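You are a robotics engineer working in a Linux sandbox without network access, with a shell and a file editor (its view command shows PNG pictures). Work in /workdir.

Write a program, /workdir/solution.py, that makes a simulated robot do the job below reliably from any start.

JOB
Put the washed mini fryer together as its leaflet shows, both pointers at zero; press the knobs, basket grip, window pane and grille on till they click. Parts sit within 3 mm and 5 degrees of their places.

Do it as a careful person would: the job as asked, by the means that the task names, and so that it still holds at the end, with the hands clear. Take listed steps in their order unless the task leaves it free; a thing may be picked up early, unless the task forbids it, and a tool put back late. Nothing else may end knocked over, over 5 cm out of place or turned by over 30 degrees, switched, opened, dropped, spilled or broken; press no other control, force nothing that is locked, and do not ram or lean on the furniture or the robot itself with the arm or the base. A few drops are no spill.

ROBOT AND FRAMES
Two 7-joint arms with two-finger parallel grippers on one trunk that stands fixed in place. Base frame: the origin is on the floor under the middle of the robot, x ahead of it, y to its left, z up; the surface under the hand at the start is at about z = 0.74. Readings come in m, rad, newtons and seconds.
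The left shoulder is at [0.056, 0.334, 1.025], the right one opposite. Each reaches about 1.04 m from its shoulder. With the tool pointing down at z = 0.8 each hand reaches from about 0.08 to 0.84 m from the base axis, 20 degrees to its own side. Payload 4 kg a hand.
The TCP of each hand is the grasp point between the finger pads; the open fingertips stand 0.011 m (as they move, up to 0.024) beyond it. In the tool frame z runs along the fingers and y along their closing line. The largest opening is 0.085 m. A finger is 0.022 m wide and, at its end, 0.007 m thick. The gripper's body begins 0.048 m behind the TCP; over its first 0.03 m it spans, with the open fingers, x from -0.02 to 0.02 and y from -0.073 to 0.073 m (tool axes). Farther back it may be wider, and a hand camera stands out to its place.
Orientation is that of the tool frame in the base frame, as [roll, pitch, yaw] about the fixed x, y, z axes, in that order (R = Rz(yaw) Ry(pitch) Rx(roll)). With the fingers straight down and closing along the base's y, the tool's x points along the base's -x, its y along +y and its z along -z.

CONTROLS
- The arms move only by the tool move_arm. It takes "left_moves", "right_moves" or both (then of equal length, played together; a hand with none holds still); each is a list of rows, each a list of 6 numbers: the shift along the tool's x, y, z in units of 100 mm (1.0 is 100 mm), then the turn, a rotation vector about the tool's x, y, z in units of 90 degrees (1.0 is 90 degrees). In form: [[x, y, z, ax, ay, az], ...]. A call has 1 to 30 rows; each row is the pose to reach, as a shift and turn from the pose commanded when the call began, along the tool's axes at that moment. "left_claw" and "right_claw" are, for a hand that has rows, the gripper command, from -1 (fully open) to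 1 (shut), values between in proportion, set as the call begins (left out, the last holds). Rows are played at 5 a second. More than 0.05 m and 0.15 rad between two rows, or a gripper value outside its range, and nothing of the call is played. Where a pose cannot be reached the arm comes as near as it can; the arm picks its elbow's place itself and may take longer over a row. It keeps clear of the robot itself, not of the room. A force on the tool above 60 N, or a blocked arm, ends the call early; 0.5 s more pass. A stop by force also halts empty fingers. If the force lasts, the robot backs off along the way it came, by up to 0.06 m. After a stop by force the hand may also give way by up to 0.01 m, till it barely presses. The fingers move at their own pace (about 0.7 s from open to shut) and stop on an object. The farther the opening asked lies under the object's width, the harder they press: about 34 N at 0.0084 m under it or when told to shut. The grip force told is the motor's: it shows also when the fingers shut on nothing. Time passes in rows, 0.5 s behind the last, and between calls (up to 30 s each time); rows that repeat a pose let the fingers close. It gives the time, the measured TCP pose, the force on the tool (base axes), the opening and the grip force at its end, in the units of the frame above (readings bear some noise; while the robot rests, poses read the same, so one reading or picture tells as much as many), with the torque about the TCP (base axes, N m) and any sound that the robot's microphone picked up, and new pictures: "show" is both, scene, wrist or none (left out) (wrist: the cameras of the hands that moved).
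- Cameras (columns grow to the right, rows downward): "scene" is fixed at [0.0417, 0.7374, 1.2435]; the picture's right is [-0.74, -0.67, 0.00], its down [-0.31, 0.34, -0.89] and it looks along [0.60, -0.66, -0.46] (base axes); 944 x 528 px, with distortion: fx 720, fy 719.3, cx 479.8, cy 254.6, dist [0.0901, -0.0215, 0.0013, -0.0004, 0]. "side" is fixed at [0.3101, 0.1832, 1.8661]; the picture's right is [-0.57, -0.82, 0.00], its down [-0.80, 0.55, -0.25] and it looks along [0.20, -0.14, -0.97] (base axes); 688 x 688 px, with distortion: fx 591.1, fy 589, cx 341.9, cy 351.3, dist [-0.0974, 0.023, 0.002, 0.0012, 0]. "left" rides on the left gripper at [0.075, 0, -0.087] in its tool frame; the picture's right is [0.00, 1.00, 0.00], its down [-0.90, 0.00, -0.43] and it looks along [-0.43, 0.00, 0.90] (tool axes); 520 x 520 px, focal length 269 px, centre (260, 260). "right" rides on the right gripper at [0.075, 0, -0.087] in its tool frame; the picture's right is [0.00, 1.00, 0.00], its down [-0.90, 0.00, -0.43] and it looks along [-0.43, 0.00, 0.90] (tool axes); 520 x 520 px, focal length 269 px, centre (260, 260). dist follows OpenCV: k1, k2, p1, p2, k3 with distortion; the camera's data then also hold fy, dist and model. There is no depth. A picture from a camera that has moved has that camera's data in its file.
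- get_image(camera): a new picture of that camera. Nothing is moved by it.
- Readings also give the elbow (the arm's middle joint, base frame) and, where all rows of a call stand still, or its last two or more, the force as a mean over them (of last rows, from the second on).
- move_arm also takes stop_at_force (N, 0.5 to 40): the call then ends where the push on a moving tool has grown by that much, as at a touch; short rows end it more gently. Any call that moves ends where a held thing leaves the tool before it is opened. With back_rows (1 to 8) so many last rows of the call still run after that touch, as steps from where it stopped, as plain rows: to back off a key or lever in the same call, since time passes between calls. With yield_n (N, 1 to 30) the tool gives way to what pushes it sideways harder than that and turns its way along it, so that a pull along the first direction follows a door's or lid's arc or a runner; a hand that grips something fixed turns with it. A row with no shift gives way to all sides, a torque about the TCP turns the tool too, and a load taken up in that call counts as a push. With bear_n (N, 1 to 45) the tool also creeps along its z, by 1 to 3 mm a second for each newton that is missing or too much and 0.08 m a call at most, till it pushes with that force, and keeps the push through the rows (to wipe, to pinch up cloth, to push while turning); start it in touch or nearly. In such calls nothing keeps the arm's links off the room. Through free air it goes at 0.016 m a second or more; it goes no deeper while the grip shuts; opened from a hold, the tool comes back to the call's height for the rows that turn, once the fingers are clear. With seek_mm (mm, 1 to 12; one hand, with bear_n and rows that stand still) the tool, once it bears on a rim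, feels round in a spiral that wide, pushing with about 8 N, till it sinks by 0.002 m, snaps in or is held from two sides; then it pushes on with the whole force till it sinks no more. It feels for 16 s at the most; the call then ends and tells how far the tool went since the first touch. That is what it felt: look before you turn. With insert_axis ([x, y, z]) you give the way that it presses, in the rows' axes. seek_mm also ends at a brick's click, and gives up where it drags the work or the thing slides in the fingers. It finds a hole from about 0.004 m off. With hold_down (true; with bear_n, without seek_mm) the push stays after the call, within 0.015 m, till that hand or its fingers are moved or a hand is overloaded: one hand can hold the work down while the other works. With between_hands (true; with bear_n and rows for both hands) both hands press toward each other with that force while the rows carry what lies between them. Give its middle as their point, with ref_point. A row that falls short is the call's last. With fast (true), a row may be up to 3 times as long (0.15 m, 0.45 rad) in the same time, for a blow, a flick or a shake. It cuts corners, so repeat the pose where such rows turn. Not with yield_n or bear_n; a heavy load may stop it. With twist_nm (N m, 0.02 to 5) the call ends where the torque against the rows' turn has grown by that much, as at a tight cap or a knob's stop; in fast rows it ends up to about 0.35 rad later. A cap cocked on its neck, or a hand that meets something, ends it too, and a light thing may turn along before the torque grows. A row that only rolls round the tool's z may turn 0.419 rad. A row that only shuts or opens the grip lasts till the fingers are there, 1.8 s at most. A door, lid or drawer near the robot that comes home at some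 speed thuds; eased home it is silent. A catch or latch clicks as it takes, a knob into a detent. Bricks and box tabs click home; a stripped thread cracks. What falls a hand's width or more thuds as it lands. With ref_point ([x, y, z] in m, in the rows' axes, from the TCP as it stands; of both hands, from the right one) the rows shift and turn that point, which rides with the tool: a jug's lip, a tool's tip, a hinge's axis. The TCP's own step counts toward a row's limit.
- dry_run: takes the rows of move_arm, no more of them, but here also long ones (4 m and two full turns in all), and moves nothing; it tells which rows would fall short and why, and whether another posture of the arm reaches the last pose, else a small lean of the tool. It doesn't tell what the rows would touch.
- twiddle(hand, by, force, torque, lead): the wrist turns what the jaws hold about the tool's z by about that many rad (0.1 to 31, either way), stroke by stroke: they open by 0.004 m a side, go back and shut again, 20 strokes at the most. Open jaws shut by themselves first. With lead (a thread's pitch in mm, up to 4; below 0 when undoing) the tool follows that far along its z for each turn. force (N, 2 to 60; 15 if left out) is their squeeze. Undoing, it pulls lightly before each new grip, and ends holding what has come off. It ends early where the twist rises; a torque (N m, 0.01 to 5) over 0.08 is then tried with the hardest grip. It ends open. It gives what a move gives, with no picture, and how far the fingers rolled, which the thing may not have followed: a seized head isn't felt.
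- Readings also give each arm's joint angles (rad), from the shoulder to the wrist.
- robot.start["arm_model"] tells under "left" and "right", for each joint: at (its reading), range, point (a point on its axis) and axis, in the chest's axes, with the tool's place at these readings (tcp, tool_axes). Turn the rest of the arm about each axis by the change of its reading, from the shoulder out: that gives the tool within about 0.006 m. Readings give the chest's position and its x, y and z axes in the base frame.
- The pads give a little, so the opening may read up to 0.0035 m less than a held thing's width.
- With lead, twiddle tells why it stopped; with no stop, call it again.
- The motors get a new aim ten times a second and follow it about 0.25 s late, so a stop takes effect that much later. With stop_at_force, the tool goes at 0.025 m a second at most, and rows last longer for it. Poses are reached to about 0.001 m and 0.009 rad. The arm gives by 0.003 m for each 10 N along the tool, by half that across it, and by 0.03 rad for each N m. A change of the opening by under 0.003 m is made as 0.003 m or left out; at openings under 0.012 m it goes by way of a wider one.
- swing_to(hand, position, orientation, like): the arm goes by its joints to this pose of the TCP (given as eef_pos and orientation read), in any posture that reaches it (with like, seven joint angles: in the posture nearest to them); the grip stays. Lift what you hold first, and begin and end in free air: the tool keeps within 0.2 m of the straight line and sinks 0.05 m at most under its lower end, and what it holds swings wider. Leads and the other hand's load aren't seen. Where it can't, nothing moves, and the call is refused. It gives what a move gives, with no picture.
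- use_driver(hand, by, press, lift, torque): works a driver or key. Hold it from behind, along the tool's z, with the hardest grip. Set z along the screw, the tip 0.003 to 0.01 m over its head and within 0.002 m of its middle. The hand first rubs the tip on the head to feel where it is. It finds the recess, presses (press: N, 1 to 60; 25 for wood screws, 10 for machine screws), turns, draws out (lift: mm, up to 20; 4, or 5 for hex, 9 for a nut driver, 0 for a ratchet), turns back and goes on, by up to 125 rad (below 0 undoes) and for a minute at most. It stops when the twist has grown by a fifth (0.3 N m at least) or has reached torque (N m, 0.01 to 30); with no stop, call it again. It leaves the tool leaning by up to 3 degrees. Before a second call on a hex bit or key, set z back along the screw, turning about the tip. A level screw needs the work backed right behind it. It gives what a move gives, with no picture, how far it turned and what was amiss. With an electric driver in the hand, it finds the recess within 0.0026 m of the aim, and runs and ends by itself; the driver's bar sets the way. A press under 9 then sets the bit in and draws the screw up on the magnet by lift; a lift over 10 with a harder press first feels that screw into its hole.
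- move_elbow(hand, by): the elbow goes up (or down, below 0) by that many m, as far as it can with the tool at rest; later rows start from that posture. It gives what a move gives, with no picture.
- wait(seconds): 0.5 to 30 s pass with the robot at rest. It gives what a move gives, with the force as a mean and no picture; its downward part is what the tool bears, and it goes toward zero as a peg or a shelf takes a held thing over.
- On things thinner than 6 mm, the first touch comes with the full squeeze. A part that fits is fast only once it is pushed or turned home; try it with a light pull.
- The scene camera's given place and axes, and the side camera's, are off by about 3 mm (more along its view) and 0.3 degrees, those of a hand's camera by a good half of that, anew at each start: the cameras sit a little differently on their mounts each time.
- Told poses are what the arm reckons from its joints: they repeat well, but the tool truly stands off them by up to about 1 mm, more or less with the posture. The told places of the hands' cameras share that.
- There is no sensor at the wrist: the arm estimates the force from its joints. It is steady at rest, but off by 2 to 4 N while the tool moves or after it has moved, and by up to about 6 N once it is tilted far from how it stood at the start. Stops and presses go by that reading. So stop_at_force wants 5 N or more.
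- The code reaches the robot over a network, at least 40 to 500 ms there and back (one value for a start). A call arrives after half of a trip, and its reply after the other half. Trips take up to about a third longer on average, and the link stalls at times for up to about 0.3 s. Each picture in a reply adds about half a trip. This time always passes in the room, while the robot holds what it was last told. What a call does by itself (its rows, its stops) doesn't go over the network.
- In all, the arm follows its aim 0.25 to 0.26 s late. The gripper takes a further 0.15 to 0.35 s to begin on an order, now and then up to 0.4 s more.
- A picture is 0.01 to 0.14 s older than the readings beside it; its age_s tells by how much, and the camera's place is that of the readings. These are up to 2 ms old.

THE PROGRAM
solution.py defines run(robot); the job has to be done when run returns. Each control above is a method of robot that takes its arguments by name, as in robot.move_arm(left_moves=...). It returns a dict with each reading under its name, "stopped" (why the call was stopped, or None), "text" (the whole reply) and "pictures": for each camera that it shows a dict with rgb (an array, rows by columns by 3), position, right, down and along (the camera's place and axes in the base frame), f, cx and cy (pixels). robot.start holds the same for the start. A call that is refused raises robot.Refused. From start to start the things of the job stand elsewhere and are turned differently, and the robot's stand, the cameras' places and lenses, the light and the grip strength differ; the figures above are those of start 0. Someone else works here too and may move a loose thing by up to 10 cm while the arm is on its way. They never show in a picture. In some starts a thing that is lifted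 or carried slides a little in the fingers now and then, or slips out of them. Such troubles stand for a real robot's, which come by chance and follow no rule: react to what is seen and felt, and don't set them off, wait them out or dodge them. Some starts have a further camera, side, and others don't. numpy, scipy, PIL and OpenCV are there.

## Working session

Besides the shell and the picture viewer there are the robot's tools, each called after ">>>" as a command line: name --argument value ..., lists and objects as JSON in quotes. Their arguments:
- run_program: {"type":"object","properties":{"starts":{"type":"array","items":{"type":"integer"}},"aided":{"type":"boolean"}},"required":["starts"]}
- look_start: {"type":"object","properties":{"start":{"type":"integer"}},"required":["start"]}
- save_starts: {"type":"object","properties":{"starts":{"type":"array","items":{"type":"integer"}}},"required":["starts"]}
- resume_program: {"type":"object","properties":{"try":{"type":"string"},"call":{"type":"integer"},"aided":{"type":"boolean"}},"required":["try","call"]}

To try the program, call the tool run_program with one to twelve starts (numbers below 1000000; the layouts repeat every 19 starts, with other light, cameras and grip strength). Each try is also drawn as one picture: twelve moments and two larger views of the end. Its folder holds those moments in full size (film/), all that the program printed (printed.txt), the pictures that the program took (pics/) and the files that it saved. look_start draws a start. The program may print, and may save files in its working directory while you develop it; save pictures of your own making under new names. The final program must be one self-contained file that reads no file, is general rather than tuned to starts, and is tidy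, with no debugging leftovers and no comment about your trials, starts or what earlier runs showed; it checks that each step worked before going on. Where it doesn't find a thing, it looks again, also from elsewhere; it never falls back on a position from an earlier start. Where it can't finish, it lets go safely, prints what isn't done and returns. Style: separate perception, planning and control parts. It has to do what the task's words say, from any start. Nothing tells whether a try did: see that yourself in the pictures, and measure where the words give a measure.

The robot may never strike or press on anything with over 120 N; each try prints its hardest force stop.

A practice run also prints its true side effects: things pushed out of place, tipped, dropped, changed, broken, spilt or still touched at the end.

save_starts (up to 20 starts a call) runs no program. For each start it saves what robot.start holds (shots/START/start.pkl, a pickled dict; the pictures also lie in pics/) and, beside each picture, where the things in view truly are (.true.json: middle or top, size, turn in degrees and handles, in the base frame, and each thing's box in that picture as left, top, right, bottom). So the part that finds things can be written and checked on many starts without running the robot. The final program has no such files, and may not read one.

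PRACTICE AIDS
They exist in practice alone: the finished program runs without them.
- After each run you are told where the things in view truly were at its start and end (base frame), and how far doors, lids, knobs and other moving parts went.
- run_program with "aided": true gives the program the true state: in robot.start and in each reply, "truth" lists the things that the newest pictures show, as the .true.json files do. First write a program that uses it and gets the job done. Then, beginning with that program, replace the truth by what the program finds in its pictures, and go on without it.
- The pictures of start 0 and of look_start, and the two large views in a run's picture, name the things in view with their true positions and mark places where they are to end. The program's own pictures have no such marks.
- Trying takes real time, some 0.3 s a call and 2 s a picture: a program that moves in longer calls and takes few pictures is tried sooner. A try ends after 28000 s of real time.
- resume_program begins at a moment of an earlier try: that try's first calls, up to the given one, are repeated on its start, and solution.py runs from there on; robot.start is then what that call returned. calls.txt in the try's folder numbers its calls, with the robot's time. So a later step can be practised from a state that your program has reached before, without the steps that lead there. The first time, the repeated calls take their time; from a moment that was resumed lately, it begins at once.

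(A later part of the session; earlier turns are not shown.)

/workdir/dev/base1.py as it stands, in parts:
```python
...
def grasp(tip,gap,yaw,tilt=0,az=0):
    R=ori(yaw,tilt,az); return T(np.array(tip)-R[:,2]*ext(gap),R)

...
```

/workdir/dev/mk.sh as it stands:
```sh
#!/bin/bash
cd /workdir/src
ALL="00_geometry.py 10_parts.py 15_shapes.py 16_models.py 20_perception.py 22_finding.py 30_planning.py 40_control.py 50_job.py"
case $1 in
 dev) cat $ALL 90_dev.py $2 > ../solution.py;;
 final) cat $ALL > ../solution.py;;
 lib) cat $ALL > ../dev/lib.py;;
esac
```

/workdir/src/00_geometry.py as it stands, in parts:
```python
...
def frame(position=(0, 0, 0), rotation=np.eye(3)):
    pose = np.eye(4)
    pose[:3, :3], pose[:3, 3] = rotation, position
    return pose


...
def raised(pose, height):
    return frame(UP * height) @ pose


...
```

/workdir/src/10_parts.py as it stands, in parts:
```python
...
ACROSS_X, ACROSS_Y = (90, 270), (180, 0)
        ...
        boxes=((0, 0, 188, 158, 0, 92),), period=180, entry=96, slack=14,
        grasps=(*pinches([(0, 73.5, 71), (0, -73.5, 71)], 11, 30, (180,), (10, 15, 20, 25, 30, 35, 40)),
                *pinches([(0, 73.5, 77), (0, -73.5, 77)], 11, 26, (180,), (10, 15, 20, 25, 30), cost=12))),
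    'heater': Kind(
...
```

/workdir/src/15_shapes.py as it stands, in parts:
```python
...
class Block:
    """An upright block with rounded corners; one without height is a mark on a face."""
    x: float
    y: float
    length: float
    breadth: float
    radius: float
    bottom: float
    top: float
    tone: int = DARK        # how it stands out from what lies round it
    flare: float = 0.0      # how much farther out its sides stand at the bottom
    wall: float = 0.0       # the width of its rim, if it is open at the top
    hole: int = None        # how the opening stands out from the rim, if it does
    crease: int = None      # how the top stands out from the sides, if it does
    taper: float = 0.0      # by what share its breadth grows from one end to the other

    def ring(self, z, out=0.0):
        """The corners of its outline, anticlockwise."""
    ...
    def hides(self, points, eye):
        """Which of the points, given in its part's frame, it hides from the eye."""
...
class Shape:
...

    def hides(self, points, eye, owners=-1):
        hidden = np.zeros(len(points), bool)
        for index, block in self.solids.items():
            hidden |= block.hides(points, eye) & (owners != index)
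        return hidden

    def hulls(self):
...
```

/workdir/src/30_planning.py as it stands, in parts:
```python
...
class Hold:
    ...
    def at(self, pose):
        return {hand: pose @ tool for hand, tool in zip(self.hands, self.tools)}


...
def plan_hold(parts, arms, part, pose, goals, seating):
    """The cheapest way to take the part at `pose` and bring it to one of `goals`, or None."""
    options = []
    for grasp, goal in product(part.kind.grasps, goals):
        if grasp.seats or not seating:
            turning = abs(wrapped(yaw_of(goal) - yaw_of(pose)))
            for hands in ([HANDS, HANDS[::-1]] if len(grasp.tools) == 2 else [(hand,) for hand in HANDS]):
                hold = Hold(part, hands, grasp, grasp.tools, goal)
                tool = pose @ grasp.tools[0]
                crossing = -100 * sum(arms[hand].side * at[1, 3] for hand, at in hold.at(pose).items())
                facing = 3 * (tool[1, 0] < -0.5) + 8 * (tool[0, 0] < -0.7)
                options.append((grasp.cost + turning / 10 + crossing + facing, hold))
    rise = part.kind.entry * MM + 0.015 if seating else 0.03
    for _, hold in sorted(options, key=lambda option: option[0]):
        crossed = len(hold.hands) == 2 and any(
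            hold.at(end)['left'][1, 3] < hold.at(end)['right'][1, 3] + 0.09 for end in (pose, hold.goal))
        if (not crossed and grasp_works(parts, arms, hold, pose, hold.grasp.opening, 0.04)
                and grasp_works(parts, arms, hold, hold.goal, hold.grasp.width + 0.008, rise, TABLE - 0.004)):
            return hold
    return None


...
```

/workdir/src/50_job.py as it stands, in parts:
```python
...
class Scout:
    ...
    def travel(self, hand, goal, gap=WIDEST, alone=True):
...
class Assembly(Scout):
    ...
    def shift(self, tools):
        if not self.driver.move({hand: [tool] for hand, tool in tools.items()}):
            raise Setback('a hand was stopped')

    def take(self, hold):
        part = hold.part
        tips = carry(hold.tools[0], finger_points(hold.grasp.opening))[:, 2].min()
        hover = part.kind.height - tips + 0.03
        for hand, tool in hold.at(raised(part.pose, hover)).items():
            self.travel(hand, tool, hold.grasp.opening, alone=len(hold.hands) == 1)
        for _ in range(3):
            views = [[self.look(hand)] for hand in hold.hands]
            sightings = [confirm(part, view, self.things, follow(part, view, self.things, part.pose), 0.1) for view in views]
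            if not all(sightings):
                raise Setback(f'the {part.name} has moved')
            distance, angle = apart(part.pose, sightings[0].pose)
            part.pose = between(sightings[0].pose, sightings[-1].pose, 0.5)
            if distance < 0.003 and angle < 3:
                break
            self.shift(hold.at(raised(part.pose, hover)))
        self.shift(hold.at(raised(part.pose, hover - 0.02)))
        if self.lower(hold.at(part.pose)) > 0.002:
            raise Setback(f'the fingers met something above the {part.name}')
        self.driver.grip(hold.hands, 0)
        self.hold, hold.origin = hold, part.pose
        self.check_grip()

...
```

>>> run_program --starts '[24]' --aided true

```text
start 24: the program ran to its end; ended at 1052 s after 438 calls; force stops 2, the hardest at 60 N; side effects: none; picture: runs/015_start24/film.png
truly, at the start (base frame, m): enamel oil pan middle [0.547, 0.152, 0.786], turned -92.0 degrees; heating unit middle [0.584, -0.218, 0.809], turned -87.0 degrees; small mesh basket middle [0.488, 0.344, 0.786], turned -96.0 degrees; mini fryer cover middle [0.56, -0.392, 0.767], turned -86.0 degrees; grease filter pad middle [0.785, 0.277, 0.756], turned -93.0 degrees; charcoal filter pad middle [0.791, 0.392, 0.756], turned -93.0 degrees; pointer knob middle [0.685, 0.147, 0.748], turned -117.0 degrees; pointer knob middle [0.726, 0.092, 0.748], turned -69.0 degrees; basket grip middle [0.689, 0.242, 0.749], turned 172.0 degrees; window pane middle [0.709, -0.425, 0.746], turned -97.0 degrees; vent grille middle [0.803, -0.395, 0.746], turned -117.0 degrees; mini fryer housing middle [0.603, -0.05, 0.803], turned -90.0 degrees; golden spring roll middle [0.546, 0.495, 0.755], turned -3.0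 degrees; golden spring roll middle [0.543, 0.543, 0.755], turned 2.0 degrees; small nugget middle [0.641, 0.503, 0.754], turned 4.0 degrees; golden spring roll middle [0.546, 0.591, 0.755], turned -2.0 degrees
truly, at the end (base frame, m): enamel oil pan middle [0.595, -0.05, 0.817], turned -90.0 degrees; heating unit middle [0.634, -0.05, 0.847], turned -90.0 degrees; small mesh basket middle [0.557, -0.05, 0.835], turned -90.0 degrees; mini fryer cover middle [0.595, -0.05, 0.883], turned -90.0 degrees; grease filter pad middle [0.647, -0.05, 0.881], turned -90.0 degrees; charcoal filter pad middle [0.647, -0.049, 0.888], turned -90.0 degrees; pointer knob middle [0.715, -0.021, 0.917], turned -90.0 degrees; pointer knob middle [0.715, -0.077, 0.917], turned -90.0 degrees; basket grip middle [0.441, -0.05, 0.881], turned -90.0 degrees; window pane middle [0.547, -0.05, 0.881], turned -90.0 degrees; vent grille middle [0.803, -0.395, 0.746], turned -117.0 degrees; golden spring roll middle [0.546, 0.495, 0.755], turned -3.0 degrees; golden spring roll middle [0.543, 0.543, 0.755], turned 2.0 degrees; small nugget middle [0.641, 0.503, 0.754], turned 4.0 degrees; golden spring roll middle [0.546, 0.591, 0.755], turned -2.0 degrees; draining tray middle [0.61, 0.567, 0.746], turned -90.0 degrees
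the left arm was stopped on its way; trying again
the left arm was stopped on its way; trying again
the left arm was stopped on its way; trying again
the charcoal filter pad is not to be seen; trying again
the charcoal filter pad is not to be seen; trying again
the charcoal filter pad is not to be seen; trying again
the charcoal filter pad is not to be seen; trying again
the charcoal filter pad is not to be seen; trying again
the charcoal filter pad is not to be seen; trying again
the charcoal filter pad is not to be seen; trying again
Not done: charcoal filter pad, grille
```

```bash
cd /workdir/runs/015_start24; tail -1 log.txt; grep -E "=====|SEATED|SETBACK|NOTE|CHANGED|seek" log.txt | head -44 | cut -c1-150; grep -n -B5 -A2 -m2 "SETBACK" log.txt | cut -c1-250; grep -n -A14 "===== charcoal" log.txt | tail -3 | cut -c1-200; grep -n -B12 -m1 "not to be seen" log.txt | grep -v travel | cut -c1-200;  grep "follow measure charc" log.txt | head -8
```

```text
END cpu 185 wall 1482
===== oil pan cpu 36 wall 110
  SEATED False [  46.6 -200.3  -31. ] a2.5
  SETBACK the left arm was stopped on its way
  SEATED False [  48.2 -194.7  -31.3] a2.3
  SETBACK the left arm was stopped on its way
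  SEATED False [  49.3 -190.1  -31.2] a1.6
  SETBACK the left arm was stopped on its way
  SEATED False [  50.6 -184.4  -31.6] a1.1
  SEATED False [-172.4  186.3  -31.7] a1.2
  SEATED True [ 0.5  0.3 -0.1] a0.2
===== heating unit cpu 52 wall 319
  SEATED False [ -50.7 -167.3  -39.9] a2.4
  SEATED True [1.6 0.7 0.3] a0.4
===== temperature knob cpu 56 wall 369
  SEATED False [   6.6  168.2 -168.9] a21.4
  SEATED True [1.3 0.  0.1] a0.1
===== timer knob cpu 61 wall 440
  SEATED False [ -33.7  166.8 -169.3] a26.5
  SEATED True [ 1.2  0.2 -0.3] a0.1
===== basket cpu 65 wall 511
  SEATED False [-68.8 392.4 -49.5] a5.7
  SEATED True [ 1.3  0.1 -0.4] a0.1
===== basket grip cpu 69 wall 572
  SEATED False [ 246.5  291.5 -131. ] a98.1
  SEATED True [ 0.2 -0.8  0.4] a0.2
===== cover cpu 73 wall 663
  SEATED False [ -34.  -343.  -115.4] a4.3
  SEATED True [0.6 0.3 0.3] a0.1
===== window pane cpu 76 wall 718
  SEATED False [-163.7  376.1 -133.5] a7.4
  SEATED True [-0.3  0.4 -0.3] a0.1
===== grease filter pad cpu 80 wall 785
  SEATED False [ 137.2  327.2 -127.2] a2.7
  SEATED True [ 0.6 -0.4 -0.5] a0.3
===== charcoal filter pad cpu 84 wall 847
  SEATED False [ 143.1  441.5 -134.5] a2.8
  SETBACK the charcoal filter pad is not to be seen
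  SETBACK the charcoal filter pad is not to be seen
  SETBACK the charcoal filter pad is not to be seen
  SETBACK the charcoal filter pad is not to be seen
  SETBACK the charcoal filter pad is not to be seen
  SETBACK the charcoal filter pad is not to be seen
  SETBACK the charcoal filter pad is not to be seen
42-  MEASURE oil pan (0.5475 0.1515 0.7397 y177.4 t0.1) 
43-  SEATED False [  46.6 -200.3  -31. ] a2.5
44-  TAKE ('right', 'left') spin -3 lean [40. -2.] w 11 (0.5475 0.1515 0.7400 y177.4 t0.0) -> (0.5935 -0.0489 0.7710 y179.9 t0.0)
45-23 88 travel<take<bring  r [0.5289, 0.0767, 0.886] n29 F[0.1, -5.0, -4.2] g30.4/0 E-0.14/0.07  
46-24 91 travel<take<bring  l [0.5047, 0.1739, 0.8902] n27 F[2.6, 4.7, 0.3] g36.8/0 E0.30/0.04 STOP  8 (left hand): the force on the tool passed its limit at 60 N (the readings are from after the stop) (hand on the other arm) 
47:  SETBACK the left arm was stopped on its way
48-25 92 rise<recover<fit  l [0.5036, 0.1723, 0.9298] n4 F[1.0, 1.6, -0.4] g29.9/0 E0.31/0.04  
49-26 94 rise<recover<fit  r [0.5226, 0.0732, 0.891] n4 F[-0.5, -3.0, -5.0] g29.9/0 E-0.13/0.07  
--
59-  MEASURE oil pan (0.5459 0.1454 0.7397 y177.6 t0.0) 
60-  SEATED False [  48.2 -194.7  -31.3] a2.3
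61-  TAKE ('right', 'left') spin -2 lean [40. -2.] w 11 (0.5459 0.1454 0.7400 y177.6 t0.0) -> (0.5938 -0.0494 0.7712 y179.9 t0.1)
62-33 118 travel<take<bring  r [0.5289, 0.0692, 0.8861] n29 F[1.8, -4.7, -2.1] g29.9/0 E-0.14/0.07  
63-34 121 travel<take<bring  l [0.5018, 0.1672, 0.8959] n27 F[-1.3, 2.3, 2.5] g30.4/0 E0.31/0.05 STOP  8 (left hand): the force on the tool passed its limit at 60 N (the readings are from after the stop) (hand on the other arm) 
64:  SETBACK the left arm was stopped on its way
65-35 122 rise<recover<fit  l [0.5017, 0.1669, 0.9345] n3 F[0.3, -0.1, -1.0] g30.4/0 E0.31/0.05  
66-36 124 rise<recover<fit  r [0.522, 0.0674, 0.8954] n4 F[-1.3, -3.3, -2.9] g29.9/0 E-0.13/0.07  
416-238 601 shift<take<bring  l [0.7882, 0.3908, 0.7928] n3 F[1.3, -0.3, 0.4] g51.9/0 E0.36/0.01  
417-239 603 lower<take<bring {'stop_at_force': 7} l [0.7879, 0.391, 0.7756] n6 F[1.2, 0.7, 0.7] g51.9/0 E0.36/0.01  
418-240 606 grip<take<bring  l [0.788, 0.391, 0.7758] n1 F[1.1, 0.6, 0.9] g38.9/31 E0.37/0.01  
457-269 PIC l look_at<survey<locate true ([0.647, -0.049, 0.888], 0.0, 0)
459-271 PIC l look_at<survey<locate true ([0.647, -0.049, 0.888], 0.0, 0)
462-274 PIC r look_at<survey<locate true ([0.647, -0.049, 0.888], 0.0, 0)
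464-276 PIC r look_at<survey<locate true ([0.647, -0.049, 0.888], 0.0, 0)
466-278 PIC r look_at<survey<locate true ([0.647, -0.049, 0.888], 0.0, 0)
467-  SEARCH charcoal filter pad None
468:  SETBACK the charcoal filter pad is not to be seen
    follow measure charcoal filter pad 0.98 seen 1.00 [-0.9  0.4  0.5] a0.1
    follow measure charcoal filter pad 0.98 seen 1.00 [ 0.  0. -0.] a0.5
    follow measure charcoal filter pad 0.92 seen 0.09 [-0.2 -1.5  0. ] a0.6
    follow measure charcoal filter pad 0.99 seen 0.10 [0.6 0.  2.7] a0.7
    follow measure charcoal filter pad 0.96 seen 0.10 [-0.1 -1.5  0. ] a0.8
    follow measure charcoal filter pad 0.99 seen 0.19 [ 0.6 -0.   3.3] a1.0
```

```bash
cd /workdir/src && cat > ../dev/sub.py <<'E'
def sub(f,*pairs):
    f='/workdir/src/'+f; s=open(f).read()
    for a,b in pairs:
        assert s.count(a)>=1,(f,a); s=s.replace(a,b)
    open(f,'w').write(s)
def cut(f,a,b,new):
    f='/workdir/src/'+f; s=open(f).read(); i=s.index(a); j=s.index(b,i) if b else len(s)
    open(f,'w').write(s[:i]+new+s[j:])
E
cd ../dev; python - <<'E'
from sub import *
sub('15_shapes.py',("""        for index, block in self.solids.items():
            hidden |= block.hides(points, eye) & (owners != index)
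""","""        for index, block in self.solids.items():
            if block.tone is not None or owners is not None:
                hidden |= block.hides(points, eye) & (owners != index)
"""),("def hides(self, points, eye, owners=-1):","def hides(self, points, eye, owners=None):"),
("# how it stands out from what lies round it","# how it stands out from what lies round it; None if it only blanks its part's edges"))
sub('10_parts.py',("11, 30, (180,),","11, 30, ACROSS_Y,"),("11, 26, (180,),","11, 26, ACROSS_Y,"))
sub('30_planning.py',("""            hold.at(end)['left'][1, 3] < hold.at(end)['right'][1, 3] + 0.09 for end in (pose, hold.goal))""",
"""            tools['left'][1, 3] < tools['right'][1, 3] + 0.09 or tools['left'][0, 0] < 0
            for tools in (hold.at(pose), hold.at(hold.goal)))"""))
sub('50_job.py',("""        for hand, tool in hold.at(raised(part.pose, hover)).items():
            self.travel(hand, tool, hold.grasp.opening, alone=len(hold.hands) == 1)
""","""        for hand, tool in hold.at(raised(part.pose, hover)).items():
            elbow_room = frame((0, 0.05 * self.arms[hand].side * (len(hold.hands) - 1), 0))
            self.travel(hand, elbow_room @ tool, hold.grasp.opening, alone=len(hold.hands) == 1)
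        if len(hold.hands) == 2:
            self.shift(hold.at(raised(part.pose, hover)))
"""))
E
cat > sum.sh <<'E'
#!/bin/bash
# one short report for each of the last N runs
for d in $(ls -d /workdir/runs/* | tail -${1:-1}); do echo "## $(basename $d) $(tail -1 $d/log.txt) calls $(wc -l < $d/calls.txt) elbow $(grep -o 'E-0\.[0-9]*' $d/log.txt | sort | tail -1) | $(tail -1 $d/printed.txt | cut -c1-80)"
awk '/^=====/{p=$2" "$3} /SETBACK|Traceback|Error|NOTE|CHANGED/{print "   ",n,p,$0} /^[0-9]/{n=$1} /STOP/ && !/touch/{print "   ",p,$1,$3,substr($0,index($0,"STOP"),110)} /HEARD/ && !/snap/{print "   ",p,$1,$3,substr($0,index($0,"HEARD"))} /seek_mm/{print "   ",p,$1,"seek"} /<press<fit/ && /lower/{print "   ",p,$1,"fingertip press"}' $d/log.txt | sed 's/ cpu//;s/  */ /g' | cut -c1-170 | head -${2:-12}; done
E
bash mk.sh dev; grep -o 'E-0\.[0-9]*/[0-9.]*' ../runs/015_start24/log.txt | sort | tail -3
```

```text
E-0.44/0.09
E-0.44/0.09
E-0.44/0.09
```

>>> run_program --starts '[40,41,42,43,44,45,46,47]'

```text
start 40: the program ran to its end; ended at 670 s after 321 calls; force stops 0; side effects: none; picture: runs/016_start40/film.png
truly, at the start (base frame, m): enamel oil pan middle [0.564, 0.153, 0.786], turned -87.0 degrees; heating unit middle [0.602, -0.217, 0.809], turned -86.0 degrees; small mesh basket middle [0.541, 0.336, 0.786], turned -87.0 degrees; mini fryer cover middle [0.449, -0.41, 0.767], turned -103.0 degrees; grease filter pad middle [0.84, 0.25, 0.756], turned -86.0 degrees; charcoal filter pad middle [0.833, 0.365, 0.756], turned -86.0 degrees; pointer knob middle [0.749, 0.169, 0.748], turned -120.0 degrees; pointer knob middle [0.743, 0.091, 0.748], turned -109.0 degrees; basket grip middle [0.698, 0.324, 0.749], turned 157.0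 degrees; window pane middle [0.63, -0.427, 0.746], turned -106.0 degrees; vent grille middle [0.774, -0.41, 0.746], turned -117.0 degrees; mini fryer housing middle [0.603, -0.05, 0.803], turned -90.0 degrees; mini fryer leaflet middle [0.884, -0.114, 0.873], turned -90.0 degrees; golden spring roll middle [0.546, 0.495, 0.755], turned -3.0 degrees; golden spring roll middle [0.543, 0.543, 0.755], turned 2.0 degrees; small nugget middle [0.641, 0.503, 0.754], turned 4.0 degrees
truly, at the end (base frame, m): enamel oil pan middle [0.601, -0.02, 0.817], turned -101.0 degrees; heating unit middle [0.641, -0.029, 0.847], turned -103.0 degrees; small mesh basket middle [0.568, -0.018, 0.839], turned -93.0 degrees; mini fryer cover middle [0.449, -0.41, 0.767], turned -103.0 degrees; grease filter pad middle [0.84, 0.25, 0.756], turned -86.0 degrees; charcoal filter pad middle [0.833, 0.365, 0.756], turned -86.0 degrees; pointer knob middle [0.725, -0.019, 0.917], turned -103.0 degrees; pointer knob middle [0.713, -0.074, 0.917], turned -103.0 degrees; basket grip middle [0.455, -0.011, 0.892], turned -93.0 degrees; window pane middle [0.63, -0.427, 0.746], turned -106.0 degrees; vent grille middle [0.774, -0.41, 0.746], turned -117.0 degrees; golden spring roll middle [0.546, 0.495, 0.755], turned -3.0 degrees; golden spring roll middle [0.543, 0.543, 0.755], turned 2.0 degrees; small nugget middle [0.641, 0.503, 0.754], turned 4.0 degrees; golden spring roll middle [0.546, 0.591, 0.755], turned -2.0 degrees; draining tray middle [0.61, 0.567, 0.746], turned -90.0 degrees
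the basket is not where it was; trying again
the basket is not where it was; trying again
the basket is not where it was; trying again
the basket is not where it was; trying again
the basket is not where it was; trying again
the basket is not where it was; trying again
the basket grip does not go in; trying again
Not done: basket grip, cover, window pane, grease filter pad, charcoal filter pad, grille

start 41: the program ran to its end; ended at 614 s after 294 calls; force stops 0; side effects: none; picture: runs/016_start41/film.png
truly, at the start (base frame, m): enamel oil pan middle [0.596, 0.147, 0.786], turned -99.0 degrees; heating unit middle [0.618, -0.236, 0.809], turned -90.0 degrees; small mesh basket middle [0.513, 0.353, 0.786], turned -78.0 degrees; mini fryer cover middle [0.556, -0.414, 0.767], turned -84.0 degrees; grease filter pad middle [0.78, 0.258, 0.756], turned -87.0 degrees; charcoal filter pad middle [0.774, 0.373, 0.756], turned -87.0 degrees; pointer knob middle [0.74, 0.154, 0.748], turned -99.0 degrees; pointer knob middle [0.742, 0.073, 0.748], turned -103.0 degrees; basket grip middle [0.666, 0.316, 0.749], turned -161.0 degrees; window pane middle [0.709, -0.432, 0.746], turned -95.0 degrees; vent grille middle [0.805, -0.372, 0.746], turned -87.0 degrees; golden spring roll middle [0.546, 0.495, 0.755], turned -3.0 degrees; mini fryer housing middle [0.603, -0.05, 0.803], turned -90.0 degrees; golden spring roll middle [0.543, 0.543, 0.755], turned 2.0 degrees; small nugget middle [0.641, 0.503, 0.754], turned 4.0 degrees; golden spring roll middle [0.546, 0.591, 0.755], turned -2.0 degrees
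truly, at the end (base frame, m): enamel oil pan middle [0.594, -0.051, 0.817], turned -90.0 degrees; heating unit middle [0.636, -0.051, 0.848], turned -90.0 degrees; small mesh basket middle [0.513, 0.353, 0.786], turned -78.0 degrees; mini fryer cover middle [0.556, -0.414, 0.767], turned -84.0 degrees; grease filter pad middle [0.78, 0.258, 0.756], turned -87.0 degrees; charcoal filter pad middle [0.774, 0.373, 0.756], turned -87.0 degrees; pointer knob middle [0.718, -0.079, 0.917], turned -89.0 degrees; pointer knob middle [0.745, 0.073, 0.753], turned -140.0 degrees; basket grip middle [0.666, 0.316, 0.749], turned -161.0 degrees; window pane middle [0.709, -0.432, 0.746], turned -95.0 degrees; vent grille middle [0.805, -0.372, 0.746], turned -87.0 degrees; golden spring roll middle [0.546, 0.495, 0.755], turned -3.0 degrees; golden spring roll middle [0.543, 0.543, 0.755], turned 2.0 degrees; small nugget middle [0.641, 0.503, 0.754], turned 4.0 degrees; golden spring roll middle [0.546, 0.591, 0.755], turned -2.0 degrees; draining tray middle [0.61, 0.567, 0.746], turned -90.0 degrees
the timer knob is not in the fingers; trying again
the timer knob is not to be seen; trying again
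the timer knob is not to be seen; trying again
the timer knob is not to be seen; trying again
the timer knob is not to be seen; trying again
the timer knob is not to be seen; trying again
the timer knob is not to be seen; trying again
the timer knob is not to be seen; trying again
Not done: timer knob, basket, basket grip, cover, window pane, grease filter pad, charcoal filter pad, grille

start 42: the program ran to its end; ended at 486 s after 221 calls; force stops 0; side effects: none; picture: runs/016_start42/film.png
truly, at the start (base frame, m): enamel oil pan middle [0.522, 0.149, 0.786], turned -94.0 degrees; heating unit middle [0.532, -0.227, 0.809], turned -95.0 degrees; small mesh basket middle [0.553, 0.345, 0.786], turned -97.0 degrees; mini fryer cover middle [0.537, -0.411, 0.767], turned -88.0 degrees; grease filter pad middle [0.833, 0.245, 0.756], turned -111.0 degrees; charcoal filter pad middle [0.875, 0.352, 0.756], turned -111.0 degrees; pointer knob middle [0.653, 0.156, 0.748], turned -86.0 degrees; pointer knob middle [0.722, 0.082, 0.748], turned -106.0 degrees; basket grip middle [0.691, 0.26, 0.749], turned -167.0 degrees; window pane middle [0.711, -0.405, 0.746], turned -89.0 degrees; vent grille middle [0.736, -0.277, 0.746], turned -80.0 degrees; golden spring roll middle [0.546, 0.495, 0.755], turned -3.0 degrees; golden spring roll middle [0.543, 0.543, 0.755], turned 2.0 degrees; small nugget middle [0.641, 0.503, 0.754], turned 4.0 degrees; golden spring roll middle [0.546, 0.591, 0.755], turned -2.0 degrees; mini fryer housing middle [0.603, -0.05, 0.803], turned -90.0 degrees
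truly, at the end (base frame, m): enamel oil pan middle [0.594, -0.05, 0.817], turned -90.0 degrees; heating unit middle [0.634, -0.05, 0.847], turned -90.0 degrees; small mesh basket middle [0.557, -0.051, 0.835], turned -90.0 degrees; mini fryer cover middle [0.595, -0.051, 0.883], turned -90.0 degrees; grease filter pad middle [0.833, 0.245, 0.756], turned -111.0 degrees; charcoal filter pad middle [0.875, 0.352, 0.756], turned -111.0 degrees; pointer knob middle [0.715, -0.079, 0.917], turned -90.0 degrees; pointer knob middle [0.715, -0.023, 0.917], turned -90.0 degrees; basket grip middle [0.44, -0.051, 0.881], turned -90.0 degrees; window pane middle [0.53, -0.229, 0.746], turned -68.0 degrees; vent grille middle [0.736, -0.277, 0.746], turned -80.0 degrees; golden spring roll middle [0.546, 0.495, 0.755], turned -3.0 degrees; golden spring roll middle [0.543, 0.543, 0.755], turned 2.0 degrees; small nugget middle [0.641, 0.503, 0.754], turned 4.0 degrees; golden spring roll middle [0.546, 0.591, 0.755], turned -2.0 degrees; draining tray middle [0.61, 0.567, 0.746], turned -90.0 degrees
the window pane is not in the fingers; trying again
the window pane has moved; trying again
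the window pane has moved; trying again
the window pane has moved; trying again
the window pane has moved; trying again
the window pane has moved; trying again
the window pane has moved; trying again
the window pane has moved; trying again
Not done: window pane, grease filter pad, charcoal filter pad, grille

start 43: the program ran to its end; ended at 673 s after 268 calls; force stops 0; side effects: none; picture: runs/016_start43/film.png
truly, at the start (base frame, m): enamel oil pan middle [0.547, 0.152, 0.786], turned -92.0 degrees; heating unit middle [0.584, -0.217, 0.809], turned -87.0 degrees; small mesh basket middle [0.488, 0.344, 0.786], turned -96.0 degrees; mini fryer cover middle [0.56, -0.392, 0.767], turned -86.0 degrees; grease filter pad middle [0.785, 0.277, 0.756], turned -93.0 degrees; charcoal filter pad middle [0.791, 0.392, 0.756], turned -93.0 degrees; pointer knob middle [0.685, 0.148, 0.748], turned -117.0 degrees; pointer knob middle [0.725, 0.092, 0.748], turned -69.0 degrees; basket grip middle [0.688, 0.243, 0.749], turned 172.0 degrees; window pane middle [0.71, -0.425, 0.746], turned -97.0 degrees; vent grille middle [0.803, -0.395, 0.746], turned -117.0 degrees; mini fryer housing middle [0.603, -0.05, 0.803], turned -90.0 degrees; golden spring roll middle [0.546, 0.495, 0.755], turned -3.0 degrees; small nugget middle [0.641, 0.503, 0.754], turned 4.0 degrees; golden spring roll middle [0.543, 0.543, 0.755], turned 2.0 degrees; small nugget middle [0.709, 0.503, 0.754], turned -3.0 degrees
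truly, at the end (base frame, m): enamel oil pan middle [0.594, -0.049, 0.817], turned -90.0 degrees; heating unit middle [0.635, -0.05, 0.847], turned -90.0 degrees; small mesh basket middle [0.555, -0.051, 0.835], turned -90.0 degrees; mini fryer cover middle [0.594, -0.049, 0.883], turned -90.0 degrees; grease filter pad middle [0.646, -0.05, 0.881], turned -90.0 degrees; charcoal filter pad middle [0.646, -0.048, 0.888], turned -90.0 degrees; pointer knob middle [0.715, -0.022, 0.917], turned -90.0 degrees; pointer knob middle [0.715, -0.078, 0.917], turned -90.0 degrees; basket grip middle [0.438, -0.052, 0.881], turned -90.0 degrees; window pane middle [0.546, -0.049, 0.881], turned -89.0 degrees; vent grille middle [0.646, -0.049, 0.89], turned -90.0 degrees; golden spring roll middle [0.546, 0.495, 0.755], turned -3.0 degrees; golden spring roll middle [0.543, 0.543, 0.755], turned 2.0 degrees; small nugget middle [0.641, 0.503, 0.754], turned 4.0 degrees; golden spring roll middle [0.546, 0.591, 0.755], turned -2.0 degrees; draining tray middle [0.61, 0.567, 0.746], turned -90.0 degrees
the fingers met something above the oil pan; trying again
The fryer is put together.

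start 44: the program ran to its end; ended at 561 s after 253 calls; force stops 0; side effects: none; picture: runs/016_start44/film.png
truly, at the start (base frame, m): enamel oil pan middle [0.564, 0.15, 0.786], turned -92.0 degrees; heating unit middle [0.529, -0.224, 0.809], turned -91.0 degrees; small mesh basket middle [0.557, 0.338, 0.786], turned -72.0 degrees; mini fryer cover middle [0.527, -0.405, 0.767], turned -90.0 degrees; grease filter pad middle [0.802, 0.245, 0.756], turned -119.0 degrees; charcoal filter pad middle [0.858, 0.345, 0.756], turned -119.0 degrees; pointer knob middle [0.712, 0.072, 0.748], turned -112.0 degrees; pointer knob middle [0.69, 0.176, 0.748], turned -93.0 degrees; basket grip middle [0.714, 0.355, 0.749], turned -169.0 degrees; window pane middle [0.706, -0.421, 0.746], turned -92.0 degrees; vent grille middle [0.72, -0.268, 0.746], turned -87.0 degrees; mini fryer housing middle [0.603, -0.05, 0.803], turned -90.0 degrees; golden spring roll middle [0.546, 0.495, 0.755], turned -3.0 degrees; golden spring roll middle [0.543, 0.543, 0.755], turned 2.0 degrees; small nugget middle [0.641, 0.503, 0.754], turned 4.0 degrees
truly, at the end (base frame, m): enamel oil pan middle [0.594, -0.05, 0.817], turned -90.0 degrees; heating unit middle [0.634, -0.051, 0.847], turned -90.0 degrees; small mesh basket middle [0.556, -0.051, 0.835], turned -91.0 degrees; mini fryer cover middle [0.594, -0.051, 0.883], turned -90.0 degrees; grease filter pad middle [0.647, -0.051, 0.881], turned -91.0 degrees; charcoal filter pad middle [0.646, -0.052, 0.888], turned -90.0 degrees; pointer knob middle [0.714, -0.023, 0.917], turned -89.0 degrees; pointer knob middle [0.714, -0.079, 0.917], turned -90.0 degrees; basket grip middle [0.44, -0.05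, 0.881], turned -91.0 degrees; window pane middle [0.546, -0.05, 0.881], turned -90.0 degrees; vent grille middle [0.646, -0.051, 0.89], turned -91.0 degrees; golden spring roll middle [0.546, 0.495, 0.755], turned -3.0 degrees; golden spring roll middle [0.543, 0.543, 0.755], turned 2.0 degrees; small nugget middle [0.641, 0.503, 0.754], turned 4.0 degrees; golden spring roll middle [0.546, 0.591, 0.755], turned -2.0 degrees; draining tray middle [0.61, 0.567, 0.746], turned -90.0 degrees
The fryer is put together.

start 45: the program ran to its end; ended at 767 s after 354 calls; force stops 0; side effects: none; picture: runs/016_start45/film.png
truly, at the start (base frame, m): enamel oil pan middle [0.504, 0.152, 0.786], turned -90.0 degrees; heating unit middle [0.536, -0.231, 0.809], turned -95.0 degrees; small mesh basket middle [0.558, 0.354, 0.786], turned -77.0 degrees; mini fryer cover middle [0.495, -0.41, 0.767], turned -95.0 degrees; grease filter pad middle [0.778, 0.265, 0.756], turned -99.0 degrees; charcoal filter pad middle [0.796, 0.379, 0.756], turned -99.0 degrees; pointer knob middle [0.697, 0.195, 0.748], turned -67.0 degrees; pointer knob middle [0.646, 0.183, 0.748], turned -106.0 degrees; basket grip middle [0.707, 0.304, 0.749], turned 173.0 degrees; window pane middle [0.667, -0.37, 0.746], turned -61.0 degrees; vent grille middle [0.834, -0.403, 0.746], turned -96.0 degrees; mini fryer housing middle [0.603, -0.05, 0.803], turned -90.0 degrees; golden spring roll middle [0.546, 0.495, 0.755], turned -3.0 degrees; golden spring roll middle [0.543, 0.543, 0.755], turned 2.0 degrees; small nugget middle [0.641, 0.503, 0.754], turned 4.0 degrees; small nugget middle [0.709, 0.503, 0.754], turned -3.0 degrees
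truly, at the end (base frame, m): enamel oil pan middle [0.594, -0.049, 0.817], turned -90.0 degrees; heating unit middle [0.637, -0.05, 0.848], turned -90.0 degrees; small mesh basket middle [0.558, 0.354, 0.786], turned -77.0 degrees; mini fryer cover middle [0.495, -0.41, 0.767], turned -95.0 degrees; grease filter pad middle [0.778, 0.265, 0.756], turned -99.0 degrees; charcoal filter pad middle [0.796, 0.379, 0.756], turned -99.0 degrees; pointer knob middle [0.719, -0.021, 0.917], turned -90.0 degrees; pointer knob middle [0.719, -0.077, 0.917], turned -89.0 degrees; basket grip middle [0.707, 0.304, 0.749], turned 173.0 degrees; window pane middle [0.667, -0.37, 0.746], turned -61.0 degrees; vent grille middle [0.834, -0.403, 0.746], turned -96.0 degrees; golden spring roll middle [0.546, 0.495, 0.755], turned -3.0 degrees; golden spring roll middle [0.543, 0.543, 0.755], turned 2.0 degrees; small nugget middle [0.641, 0.503, 0.754], turned 4.0 degrees; golden spring roll middle [0.546, 0.591, 0.755], turned -2.0 degrees; draining tray middle [0.61, 0.567, 0.746], turned -90.0 degrees
the timer knob is not in the fingers; trying again
the basket is not to be seen; trying again
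the basket is not to be seen; trying again
the basket is not to be seen; trying again
the basket is not to be seen; trying again
the basket is not to be seen; trying again
the basket is not to be seen; trying again
the basket is not to be seen; trying again
the basket is not to be seen; trying again
Not done: basket, basket grip, cover, window pane, grease filter pad, charcoal filter pad, grille

start 46: the program ran to its end; ended at 859 s after 385 calls; force stops 0; side effects: none; picture: runs/016_start46/film.png
truly, at the start (base frame, m): enamel oil pan middle [0.502, 0.145, 0.786], turned -97.0 degrees; heating unit middle [0.603, -0.226, 0.809], turned -90.0 degrees; small mesh basket middle [0.483, 0.337, 0.786], turned -102.0 degrees; mini fryer cover middle [0.478, -0.41, 0.767], turned -85.0 degrees; grease filter pad middle [0.78, 0.246, 0.756], turned -92.0 degrees; charcoal filter pad middle [0.783, 0.361, 0.756], turned -92.0 degrees; pointer knob middle [0.702, 0.158, 0.748], turned -60.0 degrees; pointer knob middle [0.726, 0.104, 0.748], turned -75.0 degrees; basket grip middle [0.682, 0.347, 0.749], turned 177.0 degrees; window pane middle [0.664, -0.422, 0.746], turned -122.0 degrees; vent grille middle [0.88, -0.366, 0.746], turned -57.0 degrees; mini fryer housing middle [0.603, -0.05, 0.803], turned -90.0 degrees; golden spring roll middle [0.546, 0.495, 0.755], turned -3.0 degrees; golden spring roll middle [0.543, 0.543, 0.755], turned 2.0 degrees; small nugget middle [0.641, 0.503, 0.754], turned 4.0 degrees; drying board middle [0.782, 0.303, 0.746], turned -92.0 degrees
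truly, at the end (base frame, m): enamel oil pan middle [0.594, -0.05, 0.817], turned -90.0 degrees; heating unit middle [0.634, -0.05, 0.847], turned -90.0 degrees; small mesh basket middle [0.557, -0.051, 0.836], turned -90.0 degrees; mini fryer cover middle [0.595, -0.049, 0.883], turned -90.0 degrees; grease filter pad middle [0.648, -0.05, 0.881], turned -90.0 degrees; charcoal filter pad middle [0.648, -0.049, 0.888], turned -90.0 degrees; pointer knob middle [0.716, -0.078, 0.917], turned -91.0 degrees; pointer knob middle [0.715, -0.022, 0.917], turned -90.0 degrees; basket grip middle [0.44, -0.052, 0.881], turned -89.0 degrees; window pane middle [0.547, -0.049, 0.881], turned -90.0 degrees; vent grille middle [0.647, -0.049, 0.89], turned -90.0 degrees; golden spring roll middle [0.546, 0.495, 0.755], turned -3.0 degrees; golden spring roll middle [0.543, 0.543, 0.755], turned 2.0 degrees; small nugget middle [0.641, 0.503, 0.754], turned 4.0 degrees; golden spring roll middle [0.546, 0.591, 0.755], turned -2.0 degrees; draining tray middle [0.61, 0.567, 0.746], turned -90.0 degrees
the oil pan does not go in; trying again
the basket is not in the fingers; trying again
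the grease filter pad is out of reach; trying again
the grease filter pad is not to be seen; trying again
the grease filter pad is not to be seen; trying again
the grease filter pad is out of reach; trying again
the grease filter pad is not to be seen; trying again
The fryer is put together.

start 47: the program ran to its end; ended at 520 s after 234 calls; force stops 0; side effects: none; picture: runs/016_start47/film.png
truly, at the start (base frame, m): enamel oil pan middle [0.499, 0.157, 0.786], turned -97.0 degrees; heating unit middle [0.545, -0.226, 0.809], turned -90.0 degrees; small mesh basket middle [0.563, 0.341, 0.786], turned -84.0 degrees; mini fryer cover middle [0.523, -0.418, 0.767], turned -81.0 degrees; grease filter pad middle [0.813, 0.261, 0.756], turned -79.0 degrees; charcoal filter pad middle [0.791, 0.374, 0.756], turned -79.0 degrees; pointer knob middle [0.723, 0.168, 0.748], turned -98.0 degrees; pointer knob middle [0.682, 0.094, 0.748], turned -59.0 degrees; basket grip middle [0.659, 0.186, 0.749], turned -158.0 degrees; window pane middle [0.694, -0.45, 0.746], turned -119.0 degrees; vent grille middle [0.708, -0.307, 0.746], turned -96.0 degrees; mini fryer housing middle [0.603, -0.05, 0.803], turned -90.0 degrees; golden spring roll middle [0.546, 0.495, 0.755], turned -3.0 degrees; golden spring roll middle [0.543, 0.543, 0.755], turned 2.0 degrees; small nugget middle [0.641, 0.503, 0.754], turned 4.0 degrees
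truly, at the end (base frame, m): enamel oil pan middle [0.493, 0.12, 0.791], turned -97.0 degrees; heating unit middle [0.545, -0.226, 0.809], turned -90.0 degrees; small mesh basket middle [0.563, 0.341, 0.786], turned -84.0 degrees; mini fryer cover middle [0.523, -0.418, 0.767], turned -81.0 degrees; grease filter pad middle [0.813, 0.261, 0.756], turned -79.0 degrees; charcoal filter pad middle [0.791, 0.374, 0.756], turned -79.0 degrees; pointer knob middle [0.723, 0.168, 0.748], turned -98.0 degrees; pointer knob middle [0.682, 0.094, 0.748], turned -59.0 degrees; basket grip middle [0.659, 0.186, 0.749], turned -158.0 degrees; window pane middle [0.694, -0.45, 0.746], turned -119.0 degrees; vent grille middle [0.708, -0.307, 0.746], turned -96.0 degrees; golden spring roll middle [0.546, 0.495, 0.755], turned -3.0 degrees; golden spring roll middle [0.543, 0.543, 0.755], turned 2.0 degrees; small nugget middle [0.641, 0.503, 0.754], turned 4.0 degrees; golden spring roll middle [0.546, 0.591, 0.755], turned -2.0 degrees; draining tray middle [0.61, 0.567, 0.746], turned -90.0 degrees
the oil pan is not in the fingers; trying again
the oil pan is not to be seen; trying again
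the oil pan is not to be seen; trying again
the oil pan is not to be seen; trying again
the oil pan is not to be seen; trying again
the oil pan is not to be seen; trying again
the oil pan is not to be seen; trying again
the oil pan is not to be seen; trying again
Not done: oil pan, heating unit, temperature knob, timer knob, basket, basket grip, cover, window pane, grease filter pad, charcoal filter pad, grille
```

```bash
cd /workdir; ls; ls src dev runs | head -100; wc -l src/*.py; cat dev/sum.sh; cat dev/mk.sh
```

```text
dev
lst.py
pics
runs
shots
solution.py
src
src_v1
start0
v
dev:
ba.py
base0.py
base1.py
c1.py
data.py
e1.py
e2.py
e3.py
e4.py
e5.py
e6.py
e7.py
e8.py
geo.py
kin.py
lib.py
mk.sh
models.py
mont.py
mounts
p1.py
params.pkl
q1.py
q2.py
q3.py
q4.py
q4.sh
q5.py
q6.py
q6s.py
q7.py
sub.py
sum.sh
t1.py
t2.py
t3.py
vis.py

runs:
002_start0
003_start0
004_start0
005_start0
006_start0
007_start0
008_start0
009_start0
010_start0
011_start4
012_start23
012_start27
012_start30
012_start35
013_start30
014_start20
014_start21
014_start22
014_start24
014_start25
014_start26
014_start28
014_start29
014_start31
014_start32
014_start33
014_start34
015_start24
016_start40
016_start41
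016_start42
016_start43
016_start44
016_start45
016_start46
016_start47

src:
00_geometry.py
10_parts.py
15_shapes.py
16_models.py
20_perception.py
20_stub.py
22_finding.py
30_planning.py
40_control.py
50_job.py
90_dev.py
  133 src/00_geometry.py
  171 src/10_parts.py
  123 src/15_shapes.py
   53 src/16_models.py
  214 src/20_perception.py
   28 src/20_stub.py
  138 src/22_finding.py
  246 src/30_planning.py
   95 src/40_control.py
  391 src/50_job.py
   59 src/90_dev.py
 1651 total
#!/bin/bash
# one short report for each of the last N runs
for d in $(ls -d /workdir/runs/* | tail -${1:-1}); do echo "## $(basename $d) $(tail -1 $d/log.txt) calls $(wc -l < $d/calls.txt) elbow $(grep -o 'E-0\.[0-9]*' $d/log.txt | sort | tail -1) | $(tail -1 $d/printed.txt | cut -c1-80)"
awk '/^=====/{p=$2" "$3} /SETBACK|Traceback|Error|NOTE|CHANGED/{print "   ",n,p,$0} /^[0-9]/{n=$1} /STOP/ && !/touch/{print "   ",p,$1,$3,substr($0,index($0,"STOP"),110)} /HEARD/ && !/snap/{print "   ",p,$1,$3,substr($0,index($0,"HEARD"))} /seek_mm/{print "   ",p,$1,"seek"} /<press<fit/ && /lower/{print "   ",p,$1,"fingertip press"}' $d/log.txt | sed 's/ cpu//;s/  */ /g' | cut -c1-170 | head -${2:-12}; done
#!/bin/bash
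cd /workdir/src
ALL="00_geometry.py 10_parts.py 15_shapes.py 16_models.py 20_perception.py 22_finding.py 30_planning.py 40_control.py 50_job.py"
case $1 in
 dev) cat $ALL 90_dev.py $2 > ../solution.py;;
 final) cat $ALL > ../solution.py;;
 lib) cat $ALL > ../dev/lib.py;;
esac
```

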